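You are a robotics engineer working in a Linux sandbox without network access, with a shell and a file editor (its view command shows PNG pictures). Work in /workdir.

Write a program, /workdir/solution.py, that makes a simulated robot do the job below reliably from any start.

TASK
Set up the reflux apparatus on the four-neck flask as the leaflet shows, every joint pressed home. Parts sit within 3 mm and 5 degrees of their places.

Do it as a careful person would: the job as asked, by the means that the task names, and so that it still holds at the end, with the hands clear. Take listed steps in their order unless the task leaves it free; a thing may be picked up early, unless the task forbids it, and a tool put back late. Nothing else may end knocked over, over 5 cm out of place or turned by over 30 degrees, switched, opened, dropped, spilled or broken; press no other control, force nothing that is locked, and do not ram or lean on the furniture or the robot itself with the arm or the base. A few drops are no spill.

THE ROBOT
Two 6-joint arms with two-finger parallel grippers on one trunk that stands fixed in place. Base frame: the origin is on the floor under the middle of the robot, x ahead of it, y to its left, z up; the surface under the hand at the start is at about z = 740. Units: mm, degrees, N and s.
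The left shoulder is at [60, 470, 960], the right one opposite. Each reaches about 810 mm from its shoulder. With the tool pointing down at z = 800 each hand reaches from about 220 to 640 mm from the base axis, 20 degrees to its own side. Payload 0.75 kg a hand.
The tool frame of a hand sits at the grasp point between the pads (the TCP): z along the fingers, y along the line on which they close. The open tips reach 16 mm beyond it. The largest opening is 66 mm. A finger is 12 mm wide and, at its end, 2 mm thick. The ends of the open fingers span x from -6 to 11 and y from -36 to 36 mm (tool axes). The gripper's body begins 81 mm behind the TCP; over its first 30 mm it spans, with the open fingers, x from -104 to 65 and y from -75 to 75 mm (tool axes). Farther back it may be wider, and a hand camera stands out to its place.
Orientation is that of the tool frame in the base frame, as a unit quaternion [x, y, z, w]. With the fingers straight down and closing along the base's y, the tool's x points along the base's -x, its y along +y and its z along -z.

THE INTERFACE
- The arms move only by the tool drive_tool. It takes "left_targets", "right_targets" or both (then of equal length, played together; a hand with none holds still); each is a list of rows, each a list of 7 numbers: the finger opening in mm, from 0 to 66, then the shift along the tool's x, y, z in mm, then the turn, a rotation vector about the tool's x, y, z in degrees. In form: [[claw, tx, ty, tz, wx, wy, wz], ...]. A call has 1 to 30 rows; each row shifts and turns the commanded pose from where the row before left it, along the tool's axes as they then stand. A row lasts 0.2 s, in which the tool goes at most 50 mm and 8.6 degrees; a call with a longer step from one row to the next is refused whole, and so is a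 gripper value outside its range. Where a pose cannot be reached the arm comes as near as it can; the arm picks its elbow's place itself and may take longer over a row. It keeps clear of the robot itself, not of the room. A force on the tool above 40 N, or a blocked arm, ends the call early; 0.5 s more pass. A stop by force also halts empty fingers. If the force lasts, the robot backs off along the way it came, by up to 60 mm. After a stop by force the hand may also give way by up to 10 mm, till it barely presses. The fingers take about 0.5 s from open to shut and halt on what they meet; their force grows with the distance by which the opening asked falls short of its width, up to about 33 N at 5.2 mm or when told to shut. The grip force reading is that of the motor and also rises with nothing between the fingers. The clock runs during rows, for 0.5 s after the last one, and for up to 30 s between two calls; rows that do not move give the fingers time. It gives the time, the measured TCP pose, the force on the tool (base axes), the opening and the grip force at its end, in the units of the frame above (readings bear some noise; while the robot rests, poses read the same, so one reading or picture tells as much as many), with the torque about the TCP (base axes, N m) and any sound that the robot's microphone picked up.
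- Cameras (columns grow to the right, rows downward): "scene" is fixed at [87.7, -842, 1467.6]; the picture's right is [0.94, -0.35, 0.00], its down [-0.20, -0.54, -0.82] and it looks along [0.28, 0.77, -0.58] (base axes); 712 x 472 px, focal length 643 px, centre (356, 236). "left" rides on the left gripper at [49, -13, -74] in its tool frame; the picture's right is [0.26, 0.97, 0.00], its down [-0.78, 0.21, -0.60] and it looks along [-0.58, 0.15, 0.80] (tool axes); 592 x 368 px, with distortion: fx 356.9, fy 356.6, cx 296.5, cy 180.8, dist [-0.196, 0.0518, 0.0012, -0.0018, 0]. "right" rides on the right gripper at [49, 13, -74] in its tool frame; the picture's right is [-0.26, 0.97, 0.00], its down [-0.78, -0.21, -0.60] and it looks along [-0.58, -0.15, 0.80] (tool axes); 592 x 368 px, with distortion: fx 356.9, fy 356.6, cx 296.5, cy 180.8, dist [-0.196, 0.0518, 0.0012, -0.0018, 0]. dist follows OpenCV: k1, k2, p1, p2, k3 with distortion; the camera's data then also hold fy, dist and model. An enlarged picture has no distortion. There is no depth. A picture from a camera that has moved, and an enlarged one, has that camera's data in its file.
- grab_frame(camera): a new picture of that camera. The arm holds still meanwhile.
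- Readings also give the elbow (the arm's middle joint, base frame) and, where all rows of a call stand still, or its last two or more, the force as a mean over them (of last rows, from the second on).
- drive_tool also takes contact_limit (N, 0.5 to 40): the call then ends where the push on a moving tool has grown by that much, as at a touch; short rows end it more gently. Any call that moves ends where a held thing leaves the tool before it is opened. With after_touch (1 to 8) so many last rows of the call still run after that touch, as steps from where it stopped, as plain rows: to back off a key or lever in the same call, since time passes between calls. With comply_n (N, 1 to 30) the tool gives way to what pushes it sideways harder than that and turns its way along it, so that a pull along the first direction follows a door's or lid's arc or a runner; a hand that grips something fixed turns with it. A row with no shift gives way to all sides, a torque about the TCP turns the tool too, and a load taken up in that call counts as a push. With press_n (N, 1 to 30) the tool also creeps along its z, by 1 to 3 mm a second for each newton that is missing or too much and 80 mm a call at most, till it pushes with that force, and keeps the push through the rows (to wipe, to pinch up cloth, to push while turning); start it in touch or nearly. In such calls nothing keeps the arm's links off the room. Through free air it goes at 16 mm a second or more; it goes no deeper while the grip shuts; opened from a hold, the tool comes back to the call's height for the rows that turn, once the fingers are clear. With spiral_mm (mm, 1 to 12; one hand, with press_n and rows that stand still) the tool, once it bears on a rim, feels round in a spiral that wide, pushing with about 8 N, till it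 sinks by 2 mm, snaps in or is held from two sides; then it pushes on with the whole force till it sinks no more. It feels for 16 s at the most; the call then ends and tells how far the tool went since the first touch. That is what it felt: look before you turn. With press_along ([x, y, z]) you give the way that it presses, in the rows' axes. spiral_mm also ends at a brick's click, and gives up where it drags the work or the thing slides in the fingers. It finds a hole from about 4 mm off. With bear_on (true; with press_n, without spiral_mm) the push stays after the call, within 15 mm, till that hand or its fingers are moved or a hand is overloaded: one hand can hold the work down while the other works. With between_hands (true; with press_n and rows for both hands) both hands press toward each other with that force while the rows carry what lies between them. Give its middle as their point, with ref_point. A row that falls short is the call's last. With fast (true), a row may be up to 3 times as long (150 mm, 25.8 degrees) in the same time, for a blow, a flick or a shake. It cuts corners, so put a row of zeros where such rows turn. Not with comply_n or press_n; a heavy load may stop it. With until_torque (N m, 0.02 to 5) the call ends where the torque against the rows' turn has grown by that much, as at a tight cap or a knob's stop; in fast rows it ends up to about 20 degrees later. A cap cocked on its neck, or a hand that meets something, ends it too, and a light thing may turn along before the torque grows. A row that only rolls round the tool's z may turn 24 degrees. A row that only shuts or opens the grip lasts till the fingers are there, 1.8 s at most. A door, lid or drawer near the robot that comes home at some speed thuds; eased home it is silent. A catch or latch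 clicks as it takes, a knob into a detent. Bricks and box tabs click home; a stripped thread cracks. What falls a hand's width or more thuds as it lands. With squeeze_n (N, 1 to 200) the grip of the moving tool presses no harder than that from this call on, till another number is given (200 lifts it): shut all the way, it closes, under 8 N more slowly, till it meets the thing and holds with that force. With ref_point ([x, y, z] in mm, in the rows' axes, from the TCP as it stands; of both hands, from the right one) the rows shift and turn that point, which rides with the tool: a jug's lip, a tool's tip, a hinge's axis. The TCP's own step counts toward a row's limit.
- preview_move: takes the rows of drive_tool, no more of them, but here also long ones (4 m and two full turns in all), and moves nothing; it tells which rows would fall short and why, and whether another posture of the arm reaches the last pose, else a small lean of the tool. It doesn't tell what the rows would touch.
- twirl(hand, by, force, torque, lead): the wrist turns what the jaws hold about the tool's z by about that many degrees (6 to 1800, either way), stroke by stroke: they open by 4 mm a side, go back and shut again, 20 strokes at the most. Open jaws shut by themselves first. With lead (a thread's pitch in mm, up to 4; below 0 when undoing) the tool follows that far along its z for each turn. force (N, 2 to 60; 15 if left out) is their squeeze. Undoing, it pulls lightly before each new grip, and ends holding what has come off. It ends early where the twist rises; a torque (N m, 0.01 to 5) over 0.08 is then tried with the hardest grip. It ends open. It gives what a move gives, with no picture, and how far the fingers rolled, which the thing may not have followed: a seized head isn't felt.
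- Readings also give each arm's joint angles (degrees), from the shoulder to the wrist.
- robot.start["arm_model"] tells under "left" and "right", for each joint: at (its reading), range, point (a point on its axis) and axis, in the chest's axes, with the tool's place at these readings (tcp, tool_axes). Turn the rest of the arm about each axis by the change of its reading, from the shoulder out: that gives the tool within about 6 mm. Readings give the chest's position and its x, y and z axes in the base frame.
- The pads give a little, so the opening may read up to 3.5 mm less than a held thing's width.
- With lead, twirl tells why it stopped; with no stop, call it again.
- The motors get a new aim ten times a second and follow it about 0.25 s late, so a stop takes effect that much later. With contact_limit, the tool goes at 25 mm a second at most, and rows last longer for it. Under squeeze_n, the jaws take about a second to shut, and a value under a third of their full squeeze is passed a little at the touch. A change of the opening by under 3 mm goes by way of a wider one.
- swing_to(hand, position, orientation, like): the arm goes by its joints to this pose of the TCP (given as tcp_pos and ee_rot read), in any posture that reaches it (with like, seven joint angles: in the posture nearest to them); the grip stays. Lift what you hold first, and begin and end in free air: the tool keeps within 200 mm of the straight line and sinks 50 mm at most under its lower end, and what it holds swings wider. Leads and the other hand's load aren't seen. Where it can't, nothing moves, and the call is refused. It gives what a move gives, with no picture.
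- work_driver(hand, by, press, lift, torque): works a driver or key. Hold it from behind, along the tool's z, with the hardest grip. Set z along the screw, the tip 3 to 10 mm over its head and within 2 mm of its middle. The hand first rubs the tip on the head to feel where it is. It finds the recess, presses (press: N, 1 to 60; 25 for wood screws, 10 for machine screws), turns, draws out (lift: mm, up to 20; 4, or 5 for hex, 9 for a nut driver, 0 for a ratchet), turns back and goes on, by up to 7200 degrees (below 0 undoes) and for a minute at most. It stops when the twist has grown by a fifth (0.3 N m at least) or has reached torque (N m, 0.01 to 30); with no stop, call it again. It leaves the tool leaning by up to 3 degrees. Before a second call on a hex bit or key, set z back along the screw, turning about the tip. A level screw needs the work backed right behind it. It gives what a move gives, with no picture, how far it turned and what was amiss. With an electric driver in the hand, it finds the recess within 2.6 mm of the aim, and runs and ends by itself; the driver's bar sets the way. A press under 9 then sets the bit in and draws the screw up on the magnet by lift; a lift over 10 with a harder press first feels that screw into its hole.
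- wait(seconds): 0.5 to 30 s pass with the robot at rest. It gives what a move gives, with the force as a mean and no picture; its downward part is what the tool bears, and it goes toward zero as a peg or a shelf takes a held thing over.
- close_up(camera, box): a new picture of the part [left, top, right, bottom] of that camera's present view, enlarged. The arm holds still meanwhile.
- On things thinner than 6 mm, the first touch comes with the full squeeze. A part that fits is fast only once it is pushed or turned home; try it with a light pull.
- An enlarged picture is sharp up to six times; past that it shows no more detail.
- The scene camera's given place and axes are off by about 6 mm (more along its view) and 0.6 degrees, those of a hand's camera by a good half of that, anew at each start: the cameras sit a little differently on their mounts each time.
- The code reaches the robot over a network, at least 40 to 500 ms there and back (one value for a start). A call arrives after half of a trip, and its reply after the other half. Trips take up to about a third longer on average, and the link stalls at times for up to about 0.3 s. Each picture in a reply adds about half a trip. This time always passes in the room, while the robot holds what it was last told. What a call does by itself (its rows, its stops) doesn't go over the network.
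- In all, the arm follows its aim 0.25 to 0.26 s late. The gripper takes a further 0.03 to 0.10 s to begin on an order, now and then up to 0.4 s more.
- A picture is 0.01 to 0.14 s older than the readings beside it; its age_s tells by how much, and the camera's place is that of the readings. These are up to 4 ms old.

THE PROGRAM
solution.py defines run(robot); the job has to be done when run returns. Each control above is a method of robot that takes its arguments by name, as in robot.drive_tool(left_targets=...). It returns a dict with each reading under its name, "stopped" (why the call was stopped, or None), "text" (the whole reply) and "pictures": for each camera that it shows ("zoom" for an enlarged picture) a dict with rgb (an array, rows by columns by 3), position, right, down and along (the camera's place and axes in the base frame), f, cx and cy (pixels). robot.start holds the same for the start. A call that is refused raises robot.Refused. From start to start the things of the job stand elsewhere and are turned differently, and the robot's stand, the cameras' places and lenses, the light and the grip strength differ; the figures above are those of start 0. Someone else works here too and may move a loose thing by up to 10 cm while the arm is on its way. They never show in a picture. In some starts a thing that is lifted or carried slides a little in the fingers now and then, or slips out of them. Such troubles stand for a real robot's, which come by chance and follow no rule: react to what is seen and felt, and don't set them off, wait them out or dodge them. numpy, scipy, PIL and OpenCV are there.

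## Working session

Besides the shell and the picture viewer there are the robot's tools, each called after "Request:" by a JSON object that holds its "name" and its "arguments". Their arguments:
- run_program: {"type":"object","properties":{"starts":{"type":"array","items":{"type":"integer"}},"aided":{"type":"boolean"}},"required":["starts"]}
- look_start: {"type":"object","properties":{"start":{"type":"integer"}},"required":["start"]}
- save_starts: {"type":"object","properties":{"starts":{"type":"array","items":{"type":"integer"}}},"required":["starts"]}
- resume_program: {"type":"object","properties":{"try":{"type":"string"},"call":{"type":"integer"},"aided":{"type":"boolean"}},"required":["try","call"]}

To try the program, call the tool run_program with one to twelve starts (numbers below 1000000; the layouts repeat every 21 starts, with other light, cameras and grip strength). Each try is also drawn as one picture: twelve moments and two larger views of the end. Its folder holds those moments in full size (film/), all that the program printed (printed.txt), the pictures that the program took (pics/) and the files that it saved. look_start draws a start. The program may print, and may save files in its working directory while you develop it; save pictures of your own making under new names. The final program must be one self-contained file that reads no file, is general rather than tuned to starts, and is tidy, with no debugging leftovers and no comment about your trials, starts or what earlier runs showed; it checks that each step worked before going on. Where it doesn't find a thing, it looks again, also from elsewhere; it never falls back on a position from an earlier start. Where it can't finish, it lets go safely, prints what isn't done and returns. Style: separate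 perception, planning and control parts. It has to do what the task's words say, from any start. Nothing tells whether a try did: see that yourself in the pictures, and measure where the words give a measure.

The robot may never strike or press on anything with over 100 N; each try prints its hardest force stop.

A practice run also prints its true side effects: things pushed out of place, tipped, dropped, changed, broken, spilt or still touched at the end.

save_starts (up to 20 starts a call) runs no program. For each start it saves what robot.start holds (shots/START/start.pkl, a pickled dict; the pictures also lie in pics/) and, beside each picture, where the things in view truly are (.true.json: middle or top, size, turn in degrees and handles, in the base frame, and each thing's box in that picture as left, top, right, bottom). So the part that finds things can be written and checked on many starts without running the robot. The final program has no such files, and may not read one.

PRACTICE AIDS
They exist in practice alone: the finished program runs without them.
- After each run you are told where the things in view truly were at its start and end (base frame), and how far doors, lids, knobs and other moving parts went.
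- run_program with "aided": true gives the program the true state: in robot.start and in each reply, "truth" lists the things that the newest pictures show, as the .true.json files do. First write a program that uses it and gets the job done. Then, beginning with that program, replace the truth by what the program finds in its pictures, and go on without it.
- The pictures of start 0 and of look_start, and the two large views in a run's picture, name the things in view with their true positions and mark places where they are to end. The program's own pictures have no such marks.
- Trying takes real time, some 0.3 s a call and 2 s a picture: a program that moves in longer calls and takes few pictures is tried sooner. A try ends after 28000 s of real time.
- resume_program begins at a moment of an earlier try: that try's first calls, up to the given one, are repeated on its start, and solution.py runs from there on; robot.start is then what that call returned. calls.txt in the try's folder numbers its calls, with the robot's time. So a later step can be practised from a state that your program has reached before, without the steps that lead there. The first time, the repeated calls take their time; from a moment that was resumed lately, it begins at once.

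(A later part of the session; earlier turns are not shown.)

```bash
cd /workdir && cat src/00_head.py src/10_geometry.py src/15_shapes.py src/22_body.py src/30_pictures.py
```

```text
"""Sets up the reflux apparatus on the four-neck flask as the leaflet shows."""
import base64
import copy
import io
import itertools
import lzma
import re
from dataclasses import astuple, dataclass, replace
from functools import cache, cached_property

import cv2
import numpy as np
from scipy.linalg import block_diag
from scipy.spatial.transform import Rotation
# --------------------------------------------------------------------------
# Geometry
# --------------------------------------------------------------------------
X_AXIS, Y_AXIS, UP = np.eye(3)
TABLE = 740.0
HANDS = ('left', 'right')


def other(hand):
    return HANDS[hand == HANDS[0]]


def norm(v):
    return np.sqrt(np.einsum('...i,...i', v, v))


def unit(v):
    v = np.asarray(v, float)
    return v / np.maximum(norm(v), 1e-12)[..., None]


def rotation(vector):
    """Rotation matrices from rotation vectors in degrees."""
    vector = np.array(vector, float)
    return Rotation.from_rotvec(vector.reshape(-1, 3), degrees=True).as_matrix().reshape(vector.shape + (3,))


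def turn_of(matrix):
    """Rotation vectors in degrees from rotation matrices."""
    matrix = np.array(matrix)
    return Rotation.from_matrix(matrix.reshape(-1, 3, 3)).as_rotvec(degrees=True).reshape(matrix.shape[:-1])


def about(axis, degrees):
    """Rotations about coordinate axis 0, 1 or 2."""
    angle = np.radians(degrees)
    matrix = np.zeros(np.shape(angle) + (3, 3))
    i, j = (axis + 1) % 3, (axis + 2) % 3
    matrix[..., axis, axis] = 1
    matrix[..., i, i] = matrix[..., j, j] = np.cos(angle)
    matrix[..., j, i] = np.sin(angle)
    matrix[..., i, j] = -np.sin(angle)
    return matrix


def pose(matrix=np.eye(3), place=(0, 0, 0)):
    matrix, place = np.asarray(matrix, float), np.asarray(place, float)
    result = np.zeros(np.broadcast_shapes(matrix.shape[:-2], place.shape[:-1]) + (4, 4))
    result[..., :3, :3], result[..., :3, 3], result[..., 3, 3] = matrix, place, 1
    return result


def inverse(frame):
    back = np.swapaxes(frame[..., :3, :3], -1, -2)
    return pose(back, -(back @ frame[..., :3, 3:])[..., 0])


def carry(frame, points):
    """Points given in one or many frames, in the axes that the frames are given in."""
    points = np.asarray(points, float)
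    if points.ndim == 1:
        return frame[..., :3, :3] @ points + frame[..., :3, 3]
    return points @ np.swapaxes(frame[..., :3, :3], -1, -2) + frame[..., None, :3, 3]


def shifted(frame, shift):
    return pose(frame[..., :3, :3], frame[..., :3, 3] + shift)


def nudged(frame, step):
    """The frame shifted by step[:3] and turned about its origin by step[3:], in base axes."""
    return pose(rotation(step[3:]) @ frame[:3, :3], frame[:3, 3] + step[:3])


def displaced(frame, step):
    """The frame shifted by step[:3] and turned by step[3:], in its own axes."""
    step = np.asarray(step, float)
    return frame @ pose(rotation(step[..., 3:]), step[..., :3])


def gap(start, end):
    """The step that nudges the frame start onto the frame end."""
    turn = end[..., :3, :3] @ np.swapaxes(start[..., :3, :3], -1, -2)
    return np.concatenate([end[..., :3, 3] - start[..., :3, 3], turn_of(turn)], -1)


def upright(x, y, z, yaw):
    return pose(about(2, yaw), np.stack(np.broadcast_arrays(x, y, z), -1))


def heading(vector):
    return np.degrees(np.arctan2(vector[..., 1], vector[..., 0]))


def angle_between(a, b):
    return np.degrees(np.arccos(np.clip((unit(a) * unit(b)).sum(-1), -1, 1)))


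def wrapped(degrees):
    return degrees - 360 * np.round(degrees / 360)


def frame_along(origin, axis, side=(0.31, 0.52, 0.13)):
    """A frame with its z along axis and its y as near to side as can be."""
    z = unit(axis)
    x = unit(np.cross(side, z))
    return pose(np.stack([x, np.cross(z, x), z], -1), origin)


def lifted(frame, distance):
    """The frame shifted along its own z."""
    return shifted(frame, frame[..., :3, 2] * np.asarray(distance, float)[..., None])


def combinations(*choices):
    """Every combination of the choices, as one array for each."""
    return [grid.ravel() for grid in np.meshgrid(*choices, indexing='ij')]


class Solids:
    """Boxes, cones and balls. A size is: half x, y and z, taper, padding; y < 0 makes it round."""

    def __init__(self, frames=(), sizes=()):
        self.frames = np.reshape(frames, (-1, 4, 4))
        self.sizes = np.reshape(sizes, (-1, 5))

    @classmethod
    def balls(cls, centres, radii):
        return cls(pose(place=centres), np.c_[np.zeros((len(radii), 4)), radii])

    def __add__(self, other):
        return Solids(np.r_[self.frames, other.frames], np.r_[self.sizes, other.sizes])

    def at(self, frame):
        return Solids(frame @ self.frames, self.sizes)

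    def _within(self, points, radii, far):
        """Those solids that may come within far of the balls."""
        low, high = points.min(0) - radii.max() - far, points.max(0) + radii.max() + far
        extents = np.abs(self.sizes[:, :3])
        extents[:, 1] = np.where(self.sizes[:, 1] < 0, extents[:, 0], extents[:, 1])
        extents = (np.abs(self.frames[:, :3, :3]) * (extents + np.abs(self.sizes[:, 3:4]) * extents[:, 2:])[:, None]).sum(2)
        extents += self.sizes[:, 4:]
        near = ((self.frames[:, :3, 3] + extents > low) & (self.frames[:, :3, 3] - extents < high)).all(1)
        return Solids(self.frames[near], self.sizes[near])

    def distance(self, points, radii=0.0, far=50.0):
        """From balls to the nearest solid: negative inside, and far at the most."""
        flat = np.reshape(points, (-1, 3)).astype('f4')
        radii = np.broadcast_to(radii, np.shape(points)[:-1]).ravel().astype('f4')
        result = np.full(len(flat), far, 'f4')
        near = self._within(flat, radii, far) if len(flat) else self
        turns, centres = near.frames[:, :3, :3].astype('f4'), near.frames[:, :3, 3].astype('f4')
        sizes = near.sizes.astype('f4')
        bounds = norm(np.maximum(sizes[:, :3], 0)) + sizes[:, 4] + np.float32(far + 2)
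        for first in range(0, len(flat), 4000):
            some, pads = flat[first:first + 4000], radii[first:first + 4000]
            apart = (some ** 2).sum(1)[:, None] + (centres ** 2).sum(1) - 2 * some @ centres.T
            i, j = np.nonzero(apart < (bounds + pads[:, None]) ** 2)
            x, y, z = np.einsum('nk,nkl->ln', some[i] - centres[j], turns[j])
            wide, deep, high, taper, pad = sizes[j].T
            over = np.where(deep < 0, np.hypot(x, y) - taper * z, np.abs(x)) - wide
            over = np.array([over, np.where(deep < 0, -far, np.abs(y) - deep), np.abs(z) - high])
            outside = np.sqrt((np.maximum(over, 0) ** 2).sum(0))
            np.minimum.at(result, first + i, outside + np.minimum(over.max(0), 0) - pad - pads[i])
        return result.reshape(np.shape(points)[:-1])
# --------------------------------------------------------------------------
# The things of the job: their sizes, and what the leaflet asks
# --------------------------------------------------------------------------
class Shape:
    """A rigid thing's solids, its visible edges and the marks by which it is recognised."""

    SPACING = 2.5

    def __init__(self, name):
        self.name = name
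        self.solids = Solids()
        self.creases = np.zeros((0, 6))     # point, direction
        self.flanks = np.zeros((0, 9))      # point on the axis, axis, radius, taper, side
        self.balls = np.zeros((0, 4))       # centre, radius
        self.marks, self.sockets, self.grips = [], {}, []
        self.length, self.depth, self.middle, self.foot = 0.0, 0.0, 0.0, ''

    def _steps(self, length):
        count = int(np.clip(length / self.SPACING, 3, 40))
        return (np.arange(count) + 0.5) / count

    def ring(self, z, radius, frame=pose()):
        turns = about(2, 360 * self._steps(6 * radius))
        points = carry(frame, radius * turns[..., 0] + z * UP)
        self.creases = np.r_[self.creases, np.c_[points, turns[..., 1] @ frame[:3, :3].T]]
        return self

    def line(self, start, end):
        points = start + (end - start) * (0.05 + 0.9 * self._steps(norm(end - start))[:, None])
        self.creases = np.r_[self.creases, np.c_[points, np.broadcast_to(unit(end - start), points.shape)]]
        return self

    def tube(self, low, high, radius, top_radius=None, rims='', flanks=True, frame=pose()):
        """A cylinder or cone along the frame's z; rims names its sharp ends, 'l'ow or 'h'igh."""
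        top_radius = top_radius or radius
        taper, mean = (top_radius - radius) / (high - low), (radius + top_radius) / 2
        self.solids += Solids(lifted(frame, (low + high) / 2), (mean, -1, (high - low) / 2, taper, 0))
        inset = min(0.5 * mean, (high - low) / 2)
        for z in np.linspace(low + inset, high - inset, int((high - low) / max(mean, 6)) + 1):
            self.balls = np.r_[self.balls, [[*carry(frame, z * UP), radius + taper * (z - low)]]]
        for rise, side in itertools.product((high - low) * self._steps(high - low), (1, -1) * flanks):
            flank = [*carry(frame, (low + rise) * UP), *frame[:3, 2], radius + taper * rise, taper, side]
            self.flanks = np.r_[self.flanks, [flank]]
        for end in rims:
            self.ring(*((low, radius) if end == 'l' else (high, top_radius)), frame)
        return self

    def block(self, low, high, edges='all', frame=pose()):
        """A box; edges is 'all', 'top' or 'none'."""
        low, high = np.array(low, float), np.array(high, float)
        self.solids += Solids(frame @ pose(place=(low + high) / 2), (*(high - low) / 2, 0, 0))
        corners = np.array(list(itertools.product(*zip(low, high))))
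        self.balls = np.r_[self.balls, np.c_[carry(frame, corners), np.ones(8)]]
        for a, b in itertools.combinations(corners, 2):
            if (a != b).sum() == 1 and (edges == 'all' or edges == 'top' and a[2] == b[2] == high[2]):
                self.line(carry(frame, a), carry(frame, b))
        return self

    def mark(self, label, *points):
        """Marks at the given points, or at the given heights on the axis."""
        for point in points:
            self.marks.append((f'{self.name} {label}', np.array(point if np.ndim(point) else point * UP, float)))
        return self

    @cached_property
    def mark_points(self):
        return np.array([point for _, point in self.marks])

    @cached_property
    def mark_labels(self):
        return np.array([LABELS.index(label) for label, _ in self.marks])

    def socket(self, name, mouth, large=False):
        """A ground socket whose mouth is the frame's origin, opening along its z."""
        self.sockets[name] = mouth
        length, low, high, rim = (18, 16.3, 17.8, 18.2) if large else (22, 10.9, 11.9, 13)
        self.tube(-length, -2.5, low, high, frame=mouth)
        return self.tube(-2.5, 0, rim, rims='lh', flanks=False, frame=mouth)

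    def outline(self, eye):
        """Points on the edges that an eye at this place would see, and the edges' directions."""
        centre, axis = self.flanks[:, :3], self.flanks[:, 3:6]
        radius, taper, side = self.flanks[:, 6:].T[..., None]
        height = ((eye - centre) * axis).sum(1, keepdims=True)
        across = eye - centre - height * axis
        cosine = (radius + taper * height) / np.maximum(norm(across), 1e-6)[:, None]
        seen = np.abs(cosine[:, 0]) < 0.9
        out = unit(across) * cosine + side * np.cross(axis, unit(across)) * np.sqrt(np.abs(1 - cosine ** 2))
        return (np.r_[self.creases[:, :3], (centre + radius * out)[seen]],
                np.r_[self.creases[:, 3:], unit(axis + taper * out)[seen]])


def part(name, length, depth, middle, grips, foot='small cone'):
    """A part: the origin is its tip and z its axis. A grip is a stretch: low, high, radius."""
    shape = Shape(name)
    shape.length, shape.depth, shape.middle, shape.grips, shape.foot = length, depth, middle, grips, foot
    return shape.mark('tip', 0).mark('top', length)


def build_parts():
    sideways = pose(about(0, -90))
    cone = (0, 26, 8.7)
    septum = part('septum', 42, 26, 25, [(28, 42, 12.6), cone]).mark('neck', 27)
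    septum.tube(0, 28, 7.8, 9.7, 'l').tube(28, 41, 12.6, rims='lh')

    stopper = part('stopper', 44, 26, 26, [(29, 44, 12.6), cone]).mark('neck', 27)
    stopper.tube(0, 26.5, 7.8, 9.6, 'lh').tube(26.5, 28.7, 11.1, rims='l', flanks=False)
    stopper.tube(28.7, 43.5, 12.9, rims='lh')

    adapter = part('adapter', 58, 26, 32, [(41, 58, 12), cone]).mark('neck', 27)
    adapter.tube(0, 26.5, 7.8, 9.6, 'l').tube(26.5, 40.8, 11.1, rims='l').tube(40.8, 58, 12, rims='lh')
    adapter.ring(58, 5.7).sockets['top'] = pose(place=58 * UP)

    drier = part('drying tube', 86, 26, 50, [(44, 77, 13.5), cone]).mark('neck', 27).mark('beads', 60)
    drier.tube(0, 26.5, 7.8, 9.6, 'lh').tube(26.5, 44.4, 9, flanks=False).tube(44.4, 76.9, 13.5)
    drier.tube(76.9, 85, 11.9, 9.9, 'h', flanks=False)

    funnel = part('funnel', 181, 26, 95, [(84, 145, 16), (159, 178, 11.4), cone]).mark('neck', 27)
    funnel.mark('cock', 48.2).mark('handle', (0, 20, 48.2)).mark('foot', 82).mark('shoulder', 145)
    funnel.tube(0, 26.5, 7.8, 9.6, 'lh').tube(26.5, 58, 5, flanks=False).tube(58, 82, 5, 16).tube(82, 145, 16)
    funnel.tube(145, 159, 16, 10, flanks=False).socket('top', pose(place=181 * UP))
    funnel.tube(-13.9, 13.9, 6.3, rims='lh', frame=shifted(sideways, 48.2 * UP))
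    funnel.block((-11.5, 17, 45.7), (11.5, 22.5, 50.7))

    condenser = part('condenser', 189, 32, 95, [(54, 152, 17), (167, 186, 11.4), (0, 32, 13.6)], 'large cone')
    condenser.mark('neck', 33).mark('foot', 66.8).mark('shoulder', 142.6)
    condenser.mark('barb', (0, 33, 66.8), (0, 33, 142.6))
    condenser.tube(0, 32.2, 12.5, 14.7, 'lh').tube(32.2, 52, 14, flanks=False).tube(52, 152, 16.9, rims='h')
    condenser.tube(152, 167, 16, 10, flanks=False).socket('top', pose(place=189 * UP))
    for height in (66.8, 142.6):
        condenser.tube(18, 36.8, 3.5, rims='h', frame=shifted(sideways, height * UP))

    thermometer = part('thermometer', 207, 138, 110, [(153, 206, 3.5), (60, 137, 3.5)], 'bulb')
    thermometer.mark('stem', 80).mark('collar', 145).tube(0, 8, 3.5, flanks=False).tube(8, 138, 3.5)
    thermometer.tube(138, 152, 6.3, rims='lh').tube(152, 206.4, 3.5, rims='h')
    return {shape.name: shape for shape in (adapter, septum, condenser, funnel, drier, stopper, thermometer)}


def build_stand():
    """The flask on its stand: the origin lies on the table under the flask, x points to the rod."""
    stand, rod = Shape('stand'), pose(place=(85.1, 0, 0))
    stand.block((-61.4, -69.6, 0), (108.7, 69.6, 12), 'top').tube(12, 55.5, 53, rims='h')
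    stand.solids += Solids.balls([(0, 0, 65), (85.1, -22, 129)], [41.6, 11])
    stand.tube(12, 235.4, 5.9, rims='h', frame=rod).block((-12.2, -12.2, 117.1), (12.2, 12.2, 140.5), frame=rod)
    stand.tube(20, 73, 4.5, frame=pose(about(1, 90), 128.8 * UP)).tube(124.2, 133.5, 19.4, rims='lh')
    stand.tube(100, 141, 16, flanks=False).socket('centre', pose(place=159 * UP), large=True)
    for name, bearing in (('left', 90), ('front', 180), ('right', 270)):
        mouth = pose(about(2, bearing)) @ pose(about(1, 27), (49.3, 0, 144.9)) @ pose(about(2, -bearing))
        stand.socket(name, mouth).tube(-50, -22, 10, flanks=False, frame=mouth).mark('side', mouth[:3, 3])
    stand.mark('mouth', 159).mark('clamp', 129).mark('liquid', 65).mark('rod', (85.1, 0, 235.4))
    return stand.mark('boss', (85.1, 0, 129)).mark('corner', *itertools.product((-61.4, 108.7), (-69.6, 69.6), [12]))


def build_furniture():
    def cup(shape, label, y, top, radius, rim):
        place = pose(place=(0, y, 0))
        shape.tube(16, top - 2, radius, frame=place).tube(top - 2, top, rim, rims='h', flanks=False, frame=place)
        shape.ring(top, radius - 1.8, place).mark(label, (0, y, top)).sockets[y] = lifted(place, top)

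    holder, rack = Shape('holder'), Shape('rack')
    for shape in (holder, rack):
        shape.block((-45, -115, 0), (45, 115, 16), 'top')
    for y in (-84, -28, 28, 84):
        cup(rack, 'outer cup' if abs(y) > 50 else 'inner cup', y, 39, 11.2, 13.1)
    cup(holder, 'small cup', -75, 39, 11.2, 13.1)
    cup(holder, 'large cup', 75, 44.7, 16.2, 18.1)
    holder.tube(16, 85, 7.3, rims='h').mark('tube', 85).sockets['tube'] = pose(place=85 * UP)

    leaflet = Shape('leaflet').block((0, -210, 0), (8, 210, 299), 'none', pose(about(1, 27.5), (-96, 0, 0)))
    leaflet.block((-80, -210, 0), (97, 210, 6), 'none').block((42, -210, 0), (97, 210, 265), 'none')
    for label, y in (('left', 210), ('right', -210)):
        leaflet.mark(label + ' foot', (-96, y, 0)).mark(label + ' head', (42, y, 265))
    return {shape.name: shape for shape in (build_stand(), holder, rack, leaflet)}


PARTS, FURNITURE = build_parts(), build_furniture()
SHAPES = {**PARTS, **FURNITURE}
LABELS = sorted({label for shape in SHAPES.values() for label, _ in shape.marks}) + ['clutter', 'tray']
# Where the floors of the cups lie that take each kind of foot.
CUPS = {'small cone': [('holder', (0, -75, 16)), *(('rack', (0, y, 16)) for y in (-84, -28, 28, 84))],
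        'large cone': [('holder', (0, 75, 16))], 'bulb': [('holder', (0, 0, 16))]}

# The leaflet's steps: each part with the thing and the socket that take it.
STEPS = [{'adapter': ('stand', 'right'), 'septum': ('stand', 'front')},
         {'condenser': ('stand', 'centre'), 'funnel': ('stand', 'left')},
         {'drying tube': ('condenser', 'top'), 'stopper': ('funnel', 'top'), 'thermometer': ('adapter', 'top')}]
SEATS = {name: seat for step in STEPS for name, seat in step.items()}
# Turns in the socket that point the hose barbs to the rod and the stopcock to the front.
FACINGS = {'condenser': -90.0, 'funnel': 90.0}
PLATFORM = Solids(pose(place=(-130, 0, TABLE)), (300, 700, 98, 0, 0))
TABLETOP = Solids(pose(place=(500, 0, TABLE - 300)), (1500, 1500, 300, 0, 0))


def hand_balls(hand, opening):
    """Balls that cover a gripper, in its tool frame: centre, radius, extra margin."""
    finger = [(14, 4.2, 1.2, 2), (9, 5, 2, 2.8), (3, 6, 3, 3.8), (-5, 7, 4.5, 5), (-16, 8, 7, 7),
              (-29, 9.5, 10, 9), (-44, 12, 13, 11), (-60, 11, 14, 11)]
    balls = [(x * spread, side * out, z, radius, min(3, max(0, -z / 15)))
             for z, spread, out, radius in finger for side in (1, -1) for x in ((-1, 0, 1) if z > 5 else (-1, 1))]
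    balls += [(x, y, -83, 18, 6) for x in (-7, 7) for y in np.linspace(-62, 62, 6)]
    balls += [(32, 0, -85, 14, 5), (52, 13 if hand == 'right' else -13, -82, 17, 5), (-48, 0, -115, 20, 6),
              (-75, 0, -111, 29, 7), (-98, 0, -111, 29, 7)]
    balls = np.array(balls + [(-5, 0, z, 35, 7) for z in (-118, -145, -172)], float)
    return balls + np.multiply.outer(opening, np.outer(np.sign(balls[:, 1]) * (balls[:, 2] > -70), (0, 0.5, 0, 0, 0)))


def hand_gaps(hand, tools, openings, solids, far):
    """From each ball of a gripper to the solids, margins taken off; tools has one more axis than openings."""
    balls = hand_balls(hand, openings)[..., None, :, :]
    return solids.distance(carry(tools, balls[..., :3]), balls[..., 3] + balls[..., 4], far)


def finger_solids(hand, opening):
    """The fingers as they hide things from a camera."""
    balls = hand_balls(hand, opening)
    balls = balls[balls[:, 2] > -70]
    return Solids.balls(balls[:, :3], balls[:, 3] + 1.5)


def gripper_solids(hand, opening):
    """A whole gripper as it hides things from another camera."""
    centres = [(0, 0, -84), (-72, 0, -111), (45, 0, -84), (-5, 0, -150)]
    sizes = [(24, 78, 20, 0, 0), (55, 38, 28, 0, 0), (25, 32, 20, 0, 0), (42, -1, 60, 0, 0)]
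    return finger_solids(hand, opening) + Solids(pose(place=centres), sizes)


def link_balls(kinematics, q):
    """The tool's pose, and balls that cover the forearm and the upper arm: centres and radius."""
    elbow, wrist, tool = kinematics.chain(q)
    share = np.linspace(0, 1, 8)[:-1, None]
    fore = wrist[..., None, :] + share * (elbow - wrist)[..., None, :]
    upper = elbow[..., None, :] + share * (kinematics.shoulder - elbow)[..., None, :]
    return tool, np.concatenate([fore, upper], -2), 40.0


def arm_solids(kinematics, hand, q, opening, margin=1.0):
    """An arm as it stands in the way of something else."""
    tool, links, radius = link_balls(kinematics, q)
    balls = hand_balls(hand, opening)
    column = Solids(pose(place=kinematics.shoulder - 90 * UP), (85, -1, 135, 0, 0))
    return column + Solids.balls(np.r_[carry(tool, balls[:, :3]), links],
                                 np.r_[balls[:, 3] + margin * balls[:, 4], np.full(len(links), radius + margin * 12)])
# --------------------------------------------------------------------------
# Perception: pictures
# --------------------------------------------------------------------------
class Picture:
    """A picture with its lens. Points and rays are in the camera's frame; a ray is (x / z, y / z)."""

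    def __init__(self, camera, data):
        self.camera, self.rgb = camera, data['rgb']
        self.size = np.array(self.rgb.shape[1::-1])
        self.focal = np.array([data['f'], data.get('fy', data['f'])])
        self.centre = np.array([data['cx'], data['cy']])
        self.lens = np.array(data.get('dist', np.zeros(5)), float)
        axes = np.column_stack([data['right'], data['down'], data['along']])
        self.stated = pose(Rotation.from_matrix(axes).as_matrix(), data['position'])

    def _bend(self, rays):
        k1, k2, p1, p2, _ = self.lens
        x, y, square = rays[..., 0], rays[..., 1], (rays ** 2).sum(-1)
        skew = np.stack([2 * p1 * x * y + p2 * (square + 2 * x * x), 2 * p2 * x * y + p1 * (square + 2 * y * y)], -1)
        return rays * (k1 * square + k2 * square ** 2)[..., None] + skew

    def pixels(self, points):
        rays = points[..., :2] / np.maximum(points[..., 2:], 1e-3)
        return (rays + self._bend(np.clip(rays, -1.3, 1.3))) * self.focal + self.centre

    def rays(self, pixels):
        rays = bent = (pixels - self.centre) / self.focal
        for _ in range(12):
            rays = bent - self._bend(rays)
        return rays

    def shows(self, points, border=0.0):
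        pixels = self.pixels(points)
        return (points[..., 2] > 20) & ((pixels > border) & (pixels < self.size - border)).all(-1)

    @cached_property
    def tones(self):
        """Smoothed colours on a scale on which the grain is even."""
        return 22 * np.sqrt(cv2.GaussianBlur(self.rgb.astype('f4'), (0, 0), 0.7) + 10)

    def profiles(self, pixels, along, steps):
        """The slopes of the picture across each given pixel and direction, at evenly spaced steps."""
        grid = (pixels - 0.5)[:, None, None] + (along[:, ::-1] * [1, -1])[:, None, None] * steps[:, None, None]
        grid = (grid + along[:, None, None] * [[-1.5], [0], [1.5]]).reshape(len(pixels), -1, 2).astype('f4')
        tones = cv2.remap(self.tones, grid, None, cv2.INTER_LINEAR, borderMode=cv2.BORDER_REPLICATE)
        return norm(np.gradient(tones.reshape(len(pixels), -1, 3, 3).mean(2), steps, axis=1)) / np.sqrt(3)

    def edges_near(self, pixels, along, reach):
        """The best edge within reach across each given pixel and direction, and how clear it is."""
        steps = np.arange(-int(2 * reach.max()) - 3, int(2 * reach.max()) + 4) / 2
        slope, share = self.profiles(pixels, along, steps), steps / reach[:, None]
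        merit = crests(slope) * (np.abs(share) <= 1)
        row, best = np.arange(len(pixels)), (merit * np.exp(-1.4 * share ** 2))[:, 1:-1].argmax(1) + 1
        before, here, after = (slope[row, best + k] for k in (-1, 0, 1))
        offset = steps[best] + np.clip((before - after) / np.minimum(before - 2 * here + after, -1e-6) / 4, -0.5, 0.5)
        return pixels + offset[:, None] * along[:, ::-1] * [1, -1], clarity_of(merit[row, best])


def crests(slopes):
    """Rows of slopes with only their peaks left."""
    return np.minimum(slopes, 15) * (slopes > np.roll(slopes, 1, 1)) * (slopes >= np.roll(slopes, -1, 1))


def clarity_of(slope):
    return np.clip((slope - 1.5) / 5, 0, 1)


def in_sight(points, eye, screens, clear=0.0):
    """Whether an eye sees points past the solids; what lies within clear of a point hides nothing."""
    way = norm(eye - points)[:, None]
    outward = np.r_[0.7 * np.arange(1, 22) ** 2, np.arange(340, min(way.max(initial=0), 1300), 32)]
    steps = np.c_[np.tile(outward, (len(way), 1)), way - np.arange(30, 115, 7)]
    passed = points[:, None] + unit(eye - points)[:, None] * steps[..., None]
    return ~((screens.distance(passed, far=1.0) < -0.15) & (steps > clear) & (steps < way - 25)).any(1)


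def visible_outline(picture, eye, shape, frame, screens):
    """Points on a thing's edges that a picture shows, and their directions, in the thing's frame."""
    relative = inverse(eye) @ frame
    points, directions = shape.outline(inverse(relative)[:3, 3])
    shown = picture.shows(carry(relative, points), 5)
    shown[shown] = in_sight(carry(frame, points[shown]), eye[:3, 3], screens)
    return points[shown], directions[shown]


def trace(picture, relative, points, directions, reach):
    """Seeks a thing's edges within reach mm: where each was found, how clearly, and at what share of the reach."""
    seen = carry(relative, points)
    pixels, ahead = picture.pixels(seen), picture.pixels(seen + 0.1 * directions @ relative[:3, :3].T)
    reach = np.maximum(reach * picture.focal[0] / seen[:, 2], min(1.5, 1.7 * reach))
    found, clarity = picture.edges_near(pixels, unit(ahead - pixels), reach)
    return found, clarity, norm(found - pixels) / reach


def edge_lines(picture, relative, points, directions, reach):
    """Finds a thing's edges within reach mm. A line holds a point of the thing, and the normal,
    the offset and the weight of the line of rays on which that point was seen."""
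    seen = carry(relative, points)
    ahead = seen + 0.1 * directions @ relative[:3, :3].T
    found, clarity, share = trace(picture, relative, points, directions, reach)
    noise = np.hypot(0.5 / picture.focal[0], 0.15 / seen[:, 2])
    normals = unit(ahead[:, :2] / ahead[:, 2:] - seen[:, :2] / seen[:, 2:])[:, ::-1] * [1, -1]
    return np.c_[points, normals, (picture.rays(found) * normals).sum(1), clarity / (1 + 8 * share ** 2) / noise ** 2 / 10]


class EdgeMap:
    """The edges that a picture has on both sides of a thing's outline, for trying many poses at little cost."""

    REACH = 14.0    # mm
    BINS = 141

    def __init__(self, picture, relative, points, directions):
        seen = carry(relative, points)
        pixels, scale = picture.pixels(seen), picture.focal[0] / seen[:, 2:]
        along = unit(picture.pixels(seen + 0.1 * directions @ relative[:3, :3].T) - pixels)
        moved = picture.pixels(carry(displaced(relative, 0.1 * np.eye(6)), points)) - pixels
        self.slopes = 10 * (moved * along[:, ::-1] * [1, -1]).sum(-1) / scale.T
        steps = np.arange(-int(2 * self.REACH * scale.max()), int(2 * self.REACH * scale.max()) + 1) / 2
        clarity = clarity_of(crests(picture.profiles(pixels, along, steps))).astype('f4')
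        row, step = np.nonzero(clarity)
        bins = np.rint((steps[step] / scale[row, 0] / self.REACH + 1) * (self.BINS // 2)).astype(int)
        self.edges = np.zeros((len(points), self.BINS + 2), 'f4')
        np.maximum.at(self.edges, (row, np.clip(bins, -1, self.BINS) + 1), clarity[row, step])

    def merits(self, moves, slack):
        """How many points of the outline come within slack mm of an edge, for moves of the thing in its own axes."""
        pitch = self.REACH / (self.BINS // 2)
        near = np.zeros_like(self.edges)
        for shift in range(-int(2 * slack / pitch), int(2 * slack / pitch) + 1):
            near = np.maximum(near, np.roll(self.edges, shift, 1) * np.float32(np.exp(-0.5 * (shift * pitch / slack) ** 2)))
        near -= near.mean(1, keepdims=True)
        near[:, [0, -1]] = 0
        bins = np.clip(np.rint((moves @ self.slopes) / pitch).astype(int) + self.BINS // 2 + 1, 0, self.BINS + 1)
        return near[np.arange(len(near)), bins].sum(1)
```

```bash
cd /workdir && cat src/20_kinematics.py src/22_body.py src/32_marks.py src/35_world.py
```

```text
def stated_tool(reply, hand):
    return pose(Rotation.from_quat(reply[hand + '_ee_rot']).as_matrix(), reply[hand + '_tcp_pos'])


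class Kinematics:
    """One arm's geometry. A posture is six joint readings in degrees, signed as on the right arm."""

    def __init__(self, start, hand):
        model = start['arm_model'][hand]
        chest = pose(np.transpose(start['chest axes']), start['chest position'])
        used = [0, 1, 3, 4, 5, 6]
        self.signs = np.array([-1, 1, 1, -1, 1, -1]) if hand == 'left' else np.ones(6)
        points = carry(chest, np.array(model['point'])[used])
        self.shoulder, elbow, wrist = points[1], points[2], points[4]
        self.upper, self.fore = norm(elbow - self.shoulder), norm(wrist - elbow)
        self.hand = norm(carry(chest, model['tcp']) - wrist)
        self.crank = np.degrees(np.arctan2(60, 300))
        self.low, self.high = np.array(model['range'], float)[used].T
        self.base, self.offset = pose(place=self.shoulder), np.zeros(6)

    def corrected(self, base_error, offset):
        """The same arm with its base displaced and its joints' readings off by so much."""
        other = copy.copy(self)
        other.base, other.offset = displaced(self.base, base_error), offset
        return other

    def read(self, reply, hand):
        """The posture in a reply, made finer by the tool's pose."""
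        coarse = np.array(reply[hand + '_joint angles'])[[0, 1, 3, 4, 5, 6]] * self.signs
        fine = self.nearest(stated_tool(reply, hand), coarse)
        return fine if np.abs(fine - coarse).max() < 0.6 else coarse

    def chain(self, q):
        """The elbow's and the wrist's places and the tool's pose."""
        q = q + self.offset
        waist = self.base[..., :3, :3] @ about(2, q[..., 0])
        elbow = self.base[..., :3, 3] + self.upper * (waist @ about(1, q[..., 1] + self.crank))[..., 2]
        forearm = waist @ about(1, q[..., 1] + q[..., 2])
        wrist = elbow + self.fore * forearm[..., 2]
        tool = forearm @ about(2, q[..., 3]) @ about(1, q[..., 4]) @ about(2, q[..., 5])
        return elbow, wrist, pose(tool, wrist + self.hand * tool[..., 2])

    def forward(self, q):
        return self.chain(q)[2]

    def postures(self, tool):
        """Both wrist postures for tool poses, shape (..., 2, 6); NaN out of reach."""
        tool = inverse(self.base) @ tool
        reach = tool[..., :3, 3] - self.hand * tool[..., :3, 2]
        span = norm(reach)
        with np.errstate(invalid='ignore'):
            lift = np.arccos((self.upper ** 2 + span ** 2 - self.fore ** 2) / (2 * self.upper * span))
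            bend = np.arccos((span ** 2 - self.upper ** 2 - self.fore ** 2) / (2 * self.upper * self.fore))
        q0 = heading(reach)
        q1 = np.degrees(np.arctan2(norm(reach[..., :2]), reach[..., 2]) - lift) - self.crank
        q2 = np.degrees(bend) + self.crank
        rest = np.swapaxes(about(2, q0) @ about(1, q1 + q2), -1, -2) @ tool[..., :3, :3]
        q3 = heading(rest[..., 2])
        q4 = np.degrees(np.arctan2(norm(rest[..., :2, 2]), rest[..., 2, 2]))
        q5 = np.degrees(np.arctan2(rest[..., 2, 1], -rest[..., 2, 0]))
        both = [np.stack([q0, q1, q2, q3, q4, q5], -1), np.stack([q0, q1, q2, q3 + 180, -q4, q5 + 180], -1)]
        return wrapped(np.stack(both, -2) - self.offset)

    def nearest(self, tool, q):
        """The postures for tool poses that continue q, whatever the joints' ranges."""
        q = np.asarray(q, float)[..., None, :]
        options = q + wrapped(self.postures(tool) - q)
        second = norm(options[..., 1, :] - q[..., 0, :]) < norm(options[..., 0, :] - q[..., 0, :])
        return np.where(second[..., None], options[..., 1, :], options[..., 0, :])

    def room(self, q):
        """Degrees left to the nearest end of a joint's range; negative out of reach."""
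        stretch = np.array([0, 0, 22, 0, 0, 0])
        return np.nan_to_num(np.minimum(q - self.low - stretch, self.high - q).min(-1), nan=-99)

    def loads(self, q):
        """Torques of the arm's own weight on its joints, in N m."""
        elbow, wrist, tool = self.chain(q)
        side = about(2, q[..., 0])[..., 1]
        pitch = (tool[..., :3, :3] @ about(2, -q[..., 5]))[..., 1]
        axes = [UP, side, side, unit(wrist - elbow), pitch, tool[..., :3, 2]]
        pivots = [self.shoulder, self.shoulder, elbow, wrist, wrist, wrist]
        links = [(1, 0.8, (self.shoulder + elbow) / 2), (2, 0.7, (elbow + wrist) / 2),
                 (5, 0.9, carry(tool, (-15, 0, -100)))]
        return np.stack([sum(mass * (np.cross(middle - pivots[j], -0.0098 * UP) * axes[j]).sum(-1)
                             for last, mass, middle in links if j <= last) for j in range(6)], -1)
PLATFORM = Solids(pose(place=(-130, 0, TABLE)), (300, 700, 98, 0, 0))
TABLETOP = Solids(pose(place=(500, 0, TABLE - 300)), (1500, 1500, 300, 0, 0))


def hand_balls(hand, opening):
    """Balls that cover a gripper, in its tool frame: centre, radius, extra margin."""
    finger = [(14, 4.2, 1.2, 2), (9, 5, 2, 2.8), (3, 6, 3, 3.8), (-5, 7, 4.5, 5), (-16, 8, 7, 7),
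              (-29, 9.5, 10, 9), (-44, 12, 13, 11), (-60, 11, 14, 11)]
    balls = [(x * spread, side * out, z, radius, min(3, max(0, -z / 15)))
             for z, spread, out, radius in finger for side in (1, -1) for x in ((-1, 0, 1) if z > 5 else (-1, 1))]
    balls += [(x, y, -83, 18, 6) for x in (-7, 7) for y in np.linspace(-62, 62, 6)]
    balls += [(32, 0, -85, 14, 5), (52, 13 if hand == 'right' else -13, -82, 17, 5), (-48, 0, -115, 20, 6),
              (-75, 0, -111, 29, 7), (-98, 0, -111, 29, 7)]
    balls = np.array(balls + [(-5, 0, z, 35, 7) for z in (-118, -145, -172)], float)
    return balls + np.multiply.outer(opening, np.outer(np.sign(balls[:, 1]) * (balls[:, 2] > -70), (0, 0.5, 0, 0, 0)))


def hand_gaps(hand, tools, openings, solids, far):
    """From each ball of a gripper to the solids, margins taken off; tools has one more axis than openings."""
    balls = hand_balls(hand, openings)[..., None, :, :]
    return solids.distance(carry(tools, balls[..., :3]), balls[..., 3] + balls[..., 4], far)


def finger_solids(hand, opening):
    """The fingers as they hide things from a camera."""
    balls = hand_balls(hand, opening)
    balls = balls[balls[:, 2] > -70]
    return Solids.balls(balls[:, :3], balls[:, 3] + 1.5)


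def gripper_solids(hand, opening):
    """A whole gripper as it hides things from another camera."""
    centres = [(0, 0, -84), (-72, 0, -111), (45, 0, -84), (-5, 0, -150)]
    sizes = [(24, 78, 20, 0, 0), (55, 38, 28, 0, 0), (25, 32, 20, 0, 0), (42, -1, 60, 0, 0)]
    return finger_solids(hand, opening) + Solids(pose(place=centres), sizes)


def link_balls(kinematics, q):
    """The tool's pose, and balls that cover the forearm and the upper arm: centres and radius."""
    elbow, wrist, tool = kinematics.chain(q)
    share = np.linspace(0, 1, 8)[:-1, None]
    fore = wrist[..., None, :] + share * (elbow - wrist)[..., None, :]
    upper = elbow[..., None, :] + share * (kinematics.shoulder - elbow)[..., None, :]
    return tool, np.concatenate([fore, upper], -2), 40.0


def arm_solids(kinematics, hand, q, opening, margin=1.0):
    """An arm as it stands in the way of something else."""
    tool, links, radius = link_balls(kinematics, q)
    balls = hand_balls(hand, opening)
    column = Solids(pose(place=kinematics.shoulder - 90 * UP), (85, -1, 135, 0, 0))
    return column + Solids.balls(np.r_[carry(tool, balls[:, :3]), links],
                                 np.r_[balls[:, 3] + margin * balls[:, 4], np.full(len(links), radius + margin * 12)])
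# --------------------------------------------------------------------------
# Perception: marks
# --------------------------------------------------------------------------
class MarkFinder:
    """A small convolutional network that gives each label's likelihood in each cell of 4 x 4 pixels."""

    LEVELS = (1.0, 0.62, 0.38, 0.24)    # reductions at which a picture is searched
    COARSEST, FINEST = 0.55, 1.6        # pixels for each mm, between which marks are found

    def __init__(self):
        packed = np.load(io.BytesIO(lzma.decompress(base64.b85decode(''.join(NETWORK.split())))))
        arrays = [packed[name] for name in packed.files]
        self.layers = [(weights * scales.astype('f4'), bias.astype('f4'))
                       for weights, (scales, bias) in zip(arrays[::2], arrays[1::2])]

    def _likelihoods(self, rgb):
        layers = iter(self.layers)

        def convolve(x):
            weights, bias = next(layers)
            size = len(weights)
            padded = np.pad(x, [(size // 2, size // 2)] * 2 + [(0, 0)])
            return bias + sum(padded[i:i + x.shape[0], j:j + x.shape[1]] @ weights[i, j]
                              for i in range(size) for j in range(size))

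        def layer(x):
            return convolve(np.maximum(x, 0))

        def fold(x, k):
            rows, columns = x.shape[0] // k, x.shape[1] // k
            return x.reshape(rows, k, columns, -1).swapaxes(1, 2).reshape(rows, columns, -1)

        def unfold(x):
            return x.reshape(*x.shape[:2], 2, -1).swapaxes(1, 2).reshape(2 * x.shape[0], 2 * x.shape[1], -1)

        rgb = np.pad(rgb, [(0, -rgb.shape[0] % 32), (0, -rgb.shape[1] % 32), (0, 0)], constant_values=100)
        x = convolve(fold(0.35 * (np.sqrt(rgb.astype('f4')) - 10), 4))
        x, finer = x + layer(x), []
        for _ in range(3):
            finer.append(x)
            x = layer(fold(x, 2))
            x = x + layer(x)
            x = x + layer(x)
        while finer:
            x = finer.pop() + unfold(layer(x))
            x = x + layer(x)
        return 1 / (1 + np.exp(-np.clip(layer(layer(x)), -20, 20)))

    def find(self, picture):
        found, near = [], np.arange(-2, 3)
        for level in self.LEVELS:
            chance = self._likelihoods(cv2.resize(picture.rgb, None, fx=level, fy=level, interpolation=cv2.INTER_AREA))
            row, column, label = np.nonzero((chance > 0.2) & (chance == cv2.dilate(chance, np.ones((3, 3), 'u1'))))
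            around = np.pad(chance, [(2, 2), (2, 2), (0, 0)])[
                row[:, None, None] + 2 + near[:, None], column[:, None, None] + 2 + near, label[:, None, None]] ** 2
            cells = np.c_[column, row] + np.c_[around.sum(1) @ near, around.sum(2) @ near] / around.sum((1, 2))[:, None]
            rays = picture.rays((cells + 0.5) * 4 / level)
            found.append(np.c_[label, rays, chance[row, column, label], np.full(len(label), level)])
        found = np.concatenate(found)
        return Marks(found[:, 0].astype(int), found[:, 1:3], found[:, 3], found[:, 4], picture.focal[0])


@dataclass
class Marks:
    """The marks that were found in one picture."""
    labels: np.ndarray
    rays: np.ndarray
    scores: np.ndarray
    levels: np.ndarray
    focal: float

    def of(self, shape):
        """Those marks that may belong to a thing."""
        own = np.isin(self.labels, shape.mark_labels)
        return Marks(self.labels[own], self.rays[own], self.scores[own], self.levels[own], self.focal)

    def misses(self, shape, relative):
        """The pixels between each mark of a thing and each found mark that may be it, and the pixels for each mm."""
        seen = carry(relative, shape.mark_points)[..., None, :]
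        scale = self.focal / np.maximum(seen[..., 2], 30)
        serves = (scale * self.levels < MarkFinder.FINEST) & ((scale * self.levels > MarkFinder.COARSEST) | (self.levels == 1))
        apart = norm(seen[..., :2] * scale[..., None] - self.rays * self.focal)
        return np.where(serves & (shape.mark_labels[:, None] == self.labels) & (seen[..., 2] > 30), apart, np.inf), scale

    def merits(self, shape, relative, slack):
        """How well each found mark fits each mark of a thing, whose place is slack mm in doubt."""
        apart, scale = self.misses(shape, relative)
        apart /= np.hypot(3 / self.levels, np.reshape(slack, (-1, 1)) * scale)
        merits = (apart < 3) * self.scores / (1 + apart ** 2)
        return merits * (merits >= merits.max(-2, keepdims=True))

    def lines(self, shape, relative, slack):
        """Two lines, as for edges, through each mark that fits the thing."""
        merits = self.merits(shape, relative, slack)
        mark, found = np.nonzero(merits > np.maximum(merits.max(1, keepdims=True, initial=0) - 1e-9, 0))
        weights = merits[mark, found] * (self.focal * self.levels[found] / 1.5) ** 2
        return np.concatenate([np.c_[shape.mark_points[mark], np.tile(normal, (len(mark), 1)),
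                                     self.rays[found] @ normal, weights] for normal in np.eye(2)])

    def sights(self, label, eye):
        """Directions, in base axes, in which an eye found a label, and their scores."""
        chosen = np.nonzero(self.labels == label)[0]
        chosen = chosen[np.argsort(-self.scores[chosen])]
        close = norm(self.rays[chosen, None] - self.rays[chosen]) * self.focal * self.levels[chosen, None] < 6
        chosen = chosen[~np.tril(close, -1).any(1)]
        return unit(np.c_[self.rays[chosen], np.ones(len(chosen))] @ eye[:3, :3].T), self.scores[chosen]


@dataclass
class View:
    """A picture with its marks, and both arms' postures and openings when it was taken."""
    picture: Picture
    marks: Marks
    postures: dict
    openings: dict
# --------------------------------------------------------------------------
# Perception: where everything is
# --------------------------------------------------------------------------
@dataclass
class Evidence:
    """For a thing's pose: the marks that should show, that do, and that lie elsewhere;
    the points of its outline that should show, and those that lie on an edge."""
    due: int = 0
    shown: int = 0
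    stray: int = 0
    outline: int = 0
    traced: float = 0.0

    def __add__(self, other):
        return Evidence(*np.add(astuple(self), astuple(other)))

    @property
    def fidelity(self):
        return (self.traced + 5) / (self.outline + 10)

    @property
    def confirms(self):
        if self.shown >= max(2, 0.3 * self.due, self.stray):
            return self.fidelity >= 0.5
        return self.fidelity > 0.66 and self.stray <= self.shown + 1

    @property
    def denies(self):
        return self.fidelity < 0.5 and self.shown < 0.3 * self.due and (self.due >= 4 or self.stray >= 2)


class World:
    """One joint estimate, with its covariance, of the arms' errors, the cameras' places and the things' poses.

    Each has a slot of six numbers. Those of a thing displace its anchor, which is a frame in base
    axes; in the tool's axes while a hand holds the thing; in the stand's axes once it is seated.
    """

    ARM_SPREADS = {'base': (5, 2.5, 1.2, 0.3, 0.35, 0.1), 'joints': (1, 0.6, 0.6, 2.7, 2.2, 2.7),
                   'camera': (2.8, 2.8, 4, 0.3, 0.3, 0.3)}
    SCENE_SPREAD = (5, 5, 9, 0.5, 0.5, 0.5)
    SHAKE = (0.3, 0.3, 0.3, 0.06, 0.06, 0.06)       # of one picture's viewpoint
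    MISFIT = (0.2, 0.2, 0.2, 0.2, 0.2, 0.3)         # of a shape's fit in one picture
    PLAY = (0.25, 0.25, 0.4, 0.2, 0.2, 3)           # of a seated part about its seat
    MARK_ROUNDS = (1.5, 0.8, 0.4, 0.2, 0.1, 0)      # shares of the doubt within which marks are paired
    EDGE_ROUNDS = (2.0, 1.6, 1.2, 1.0)              # mm within which edges are sought

    def __init__(self, start):
        self.nominal = {hand: Kinematics(start, hand) for hand in HANDS}
        keys = [*itertools.product(HANDS, self.ARM_SPREADS), 'scene', *SHAPES]
        self.slots = {key: np.arange(6 * i, 6 * i + 6) for i, key in enumerate(keys)}
        self.mean, self.covariance = np.zeros(6 * len(keys)), np.eye(6 * len(keys))
        self.cameras = {name: Picture(name, data).stated for name, data in start['pictures'].items()}
        for hand in HANDS:
            self.cameras[hand] = inverse(stated_tool(start, hand)) @ self.cameras[hand]
        self.restart()

    def restart(self):
        self.anchors, self.holders, self.seated, self.clutter = {}, {}, set(), Solids()
        self.spreads = np.ones(len(self.mean))
        self._reset('scene', self.SCENE_SPREAD)
        for hand, (kind, spread) in itertools.product(HANDS, self.ARM_SPREADS.items()):
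            self._reset((hand, kind), spread)

    @property
    def estimate(self):
        return self.mean.copy(), self.covariance.copy()

    @estimate.setter
    def estimate(self, values):
        self.mean, self.covariance = (some.copy() for some in values)

    def widen(self):
        """Keeps the estimate but gives up the trust in it, so that the same views can be used again."""
        self.covariance = np.diag(self.spreads ** 2)

    def _reset(self, key, spread):
        slot = self.slots[key]
        self.mean[slot] = self.covariance[slot] = self.covariance[:, slot] = 0
        self.spreads[slot], self.covariance[slot, slot] = spread, np.square(spread)

    def put(self, name, anchor, spread, holder=None):
        """Starts a thing's estimate afresh; the spread is in mm and degrees along its own axes."""
        self.anchors[name], self.holders[name] = anchor, holder
        self.seated.discard(name)
        self._reset(name, spread)

    def fasten(self, name, frame):
        """Makes a part that has snapped home one with the stand."""
        self.put(name, inverse(self.frame('stand')) @ frame, self.PLAY)
        self.seated.add(name)

    def loosen(self, key, spread, pivot=pose()):
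        """Allows for a change by the spread: for a thing, along and about the axes of a pivot in its frame."""
        axes = pivot[:3, :3]
        move = np.block([[axes, np.radians(np.cross(pivot[:3, 3], axes.T).T)], [0 * axes, axes]]) * spread
        self.covariance[np.ix_(self.slots[key], self.slots[key])] += move @ move.T

    def forget(self, name):
        self.anchors.pop(name, None)
        self.holders.pop(name, None)
        self.seated.discard(name)

    def _values(self, key, state):
        return (self.mean if state is None else state)[..., self.slots[key]]

    def kinematics(self, hand, state=None):
        return self.nominal[hand].corrected(self._values((hand, 'base'), state), self._values((hand, 'joints'), state))

    def mount(self, hand, state=None):
        return displaced(self.cameras[hand], self._values((hand, 'camera'), state))

    def eye(self, camera, postures, state=None):
        if camera == 'scene':
            return displaced(self.cameras[camera], self._values(camera, state))
        return self.kinematics(camera, state).forward(postures[camera]) @ self.mount(camera, state)

    def local(self, name, state=None):
        """A thing's frame in the axes of its anchor; a round part's turn about its axis is left alone."""
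        return displaced(self.anchors[name], self._values(name, state) * (1, 1, 1, 1, 1, name in FACINGS or name in FURNITURE))

    def frame(self, name, postures=None, state=None):
        hand, local = self.holders[name], self.local(name, state)
        if name in self.seated:
            return self.local('stand', state) @ local
        return self.kinematics(hand, state).forward(postures[hand]) @ local if hand else local

    def doubt(self, function):
        """The covariance of a function of the state."""
        values = function(self.mean + 0.01 * np.eye(len(self.mean) + 1)[:, 1:])
        slopes = 100 * (values[1:] - values[0])
        return slopes.T @ self.covariance @ slopes

    def solids(self, postures, without=()):
        return sum((SHAPES[name].solids.at(self.frame(name, postures)) for name in self.anchors if name not in without),
                   self.clutter)

    def screens(self, camera, postures, openings, without=()):
        """Whatever can hide something from a camera."""
        solids = self.solids(postures, without)
        for hand in HANDS:
            tool, links, radius = link_balls(self.kinematics(hand), postures[hand])
            solids += (finger_solids if hand == camera else gripper_solids)(hand, openings[hand]).at(tool)
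            solids += Solids.balls(links, np.full(len(links), radius))
        return solids

    def _sightings(self, views, names, state):
        """Each view with each thing, the thing's pose in the camera, and that pose's slopes by the state."""
        states = state + 0.01 * np.eye(len(state) + 1)[:, 1:]
        for i, view in enumerate(views):
            shake = states[:, len(self.mean) + 6 * i:][:, :6]
            eyes = displaced(self.eye(view.picture.camera, view.postures, states), shake)
            for name in names:
                if view.picture.shows(carry(inverse(eyes[0]) @ self.frame(name, view.postures, state),
                                            SHAPES[name].mark_points), -40).any():
                    relative = inverse(eyes) @ self.frame(name, view.postures, states)
                    step = 100 * (inverse(relative[0]) @ relative[1:] - np.eye(4))
                    slopes = np.c_[step[:, :3, 3], np.degrees(step[:, [2, 0, 1], [1, 2, 0]])].T
                    yield (i, name), eyes[0], relative[0], slopes

    def _pull(self, lines, relative):
        """The normal equations by which lines displace a thing, weakened by the misfit."""
        seen, normals = carry(relative, lines[:, :3]), lines[:, 3:5]
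        offsets = (normals * seen[:, :2]).sum(1) / seen[:, 2]
        push = np.c_[normals, -offsets] / seen[:, 2:] @ relative[:3, :3]
        slopes = np.c_[push, np.radians(np.cross(lines[:, :3], push))]
        weighted = slopes.T * lines[:, 6]
        normal = weighted @ slopes
        weaken = np.linalg.inv(np.eye(6) + normal * np.square(self.MISFIT))
        return weaken @ normal, weaken @ weighted @ (lines[:, 5] - offsets)

    @staticmethod
    def _mark_doubts(shape, covariance):
        """By how many mm a thing's marks may lie off, for a covariance of its pose."""
        levers = np.radians(np.cross(np.eye(3), shape.mark_points[:, None]))
        slopes = np.concatenate([np.broadcast_to(np.eye(3), levers.shape), levers], 1)
        return np.sqrt(np.einsum('nik,ij,njk->n', slopes, covariance, slopes))

    def _outline(self, view, eye, name, relative):
        screens = self.screens(view.picture.camera, view.postures, view.openings)
        return visible_outline(view.picture, eye, SHAPES[name], eye @ relative, screens)

    def _grope(self, name, views, state, spread, normal):
        """The change of a thing's estimate, within a spread, that lays its outline best on the views' edges."""
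        maps, slot, rng = [], self.slots[name], np.random.default_rng(0)
        for (i, _), eye, relative, slopes in self._sightings(views, [name], state):
            outline = self._outline(views[i], eye, name, relative)
            if len(outline[0]) > 5:
                maps.append((EdgeMap(views[i].picture, relative, *outline), slopes[:, slot].T))
        changes, axes = np.zeros((1, 6)), np.linalg.cholesky(spread).T
        for slack, width in ((1.2, 1.6), (0.8, 0.5), (0.6, 0.2), (0.5, 0.08)):
            scatter = rng.normal(size=(1500, 6)) @ axes * width * rng.uniform(0.3, 1, (1500, 1))
            changes = np.r_[changes, changes[rng.integers(len(changes), size=len(scatter))] + scatter]
            merits = sum(edges.merits(changes @ slopes, slack) for edges, slopes in maps)
            merits = merits / 3 - 3 * np.log1p(((changes @ normal) * changes).sum(1) / 6)
            changes = changes[np.argsort(-merits)[:25]]
        return changes[0]

    def absorb(self, views, edges=True, names=None, sought=None):
        """Corrects the estimate by the marks, and then by the edges, that these views show."""
        prior = np.r_[self.mean, np.zeros(6 * len(views))]
        covariance = block_diag(self.covariance, np.diag(np.tile(np.square(self.SHAKE), len(views))))
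        information, state, doubts, outlines = np.linalg.inv(covariance), prior.copy(), {}, {}
        for share, reach in [(share, 0) for share in self.MARK_ROUNDS] + [(0, r) for r in self.EDGE_ROUNDS * edges]:
            normal, pull = information.copy(), information @ (prior - state)
            for key, eye, relative, slopes in self._sightings(views, names or self.anchors, state):
                view, name, shape = views[key[0]], key[1], SHAPES[key[1]]
                if key not in doubts:
                    doubts[key] = self._mark_doubts(shape, slopes @ covariance @ slopes.T)
                lines = view.marks.of(shape).lines(shape, relative, share * doubts[key])
                if reach and (len(lines) or self.holders[name] or name in ('stand', sought, *self.seated)):
                    if key not in outlines:
                        outlines[key] = self._outline(view, eye, name, relative)
                    if len(outlines[key][0]):
                        lines = np.r_[lines, edge_lines(view.picture, relative, *outlines[key], reach)]
                weight, force = self._pull(lines, relative)
                normal += slopes.T @ (weight + weight.T) / 2 @ slopes
                pull += slopes.T @ force
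            state += np.linalg.solve(normal, pull)
            self.mean = state[:len(self.mean)].copy()
            if sought and share == reach == 0:
                block = np.ix_(self.slots[sought], self.slots[sought])
                state[self.slots[sought]] += self._grope(sought, views, state, np.linalg.inv(information[block]), normal[block])
                self.mean = state[:len(self.mean)].copy()
        covariance = np.linalg.inv(normal)[:len(self.mean), :len(self.mean)]
        self.covariance = (covariance + covariance.T) / 2

    def fit(self, name, views):
        """Corrects one thing alone, by views from which all else has been learnt before."""
        trial, slot = copy.copy(self), self.slots[name]
        trial.absorb(views, names=[name], sought=name)
        self.mean[slot], self.covariance[np.ix_(slot, slot)] = trial.mean[slot], trial.covariance[np.ix_(slot, slot)]

    def vagueness(self, name):
        """By how many mm a thing's marks may lie off, as seen from the stand."""
        def points(states):
            return carry(inverse(self.local('stand', states)) @ self.local(name, states), SHAPES[name].mark_points)

        return np.sqrt(np.diag(self.doubt(lambda states: points(states).reshape(len(states), -1))).max())

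    def evidence(self, name, view):
        """What a view says for and against a thing's being where it is thought to be."""
        shape, picture, frame = SHAPES[name], view.picture, self.frame(name, view.postures)
        eye = self.eye(picture.camera, view.postures)
        relative, marks = inverse(eye) @ frame, view.marks.of(shape)
        seen = carry(relative, shape.mark_points)
        if not picture.shows(seen, -40).any():
            return Evidence()
        due = picture.shows(seen, 6) & (marks.focal > MarkFinder.COARSEST * seen[:, 2])
        screens = self.screens(picture.camera, view.postures, view.openings, without=[name])
        due &= in_sight(carry(frame, shape.mark_points), eye[:3, 3], screens, clear=3)
        shown = marks.merits(shape, relative, 1.0).max(1, initial=0) > 0.17
        apart, scale = marks.misses(shape, relative)
        stray = ((apart < 130 * scale) & (marks.scores > 0.6)).any(1) & ~shown & (name in PARTS)
        outline = visible_outline(picture, eye, shape, frame, screens + shape.solids.at(frame))
        clarity = trace(picture, relative, *outline, 0.6)[1] if len(outline[0]) and scale.max() > 0.7 else ()
        return Evidence((due | shown).sum(), shown.sum(), stray.sum(), len(clarity), np.sum(clarity))
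```

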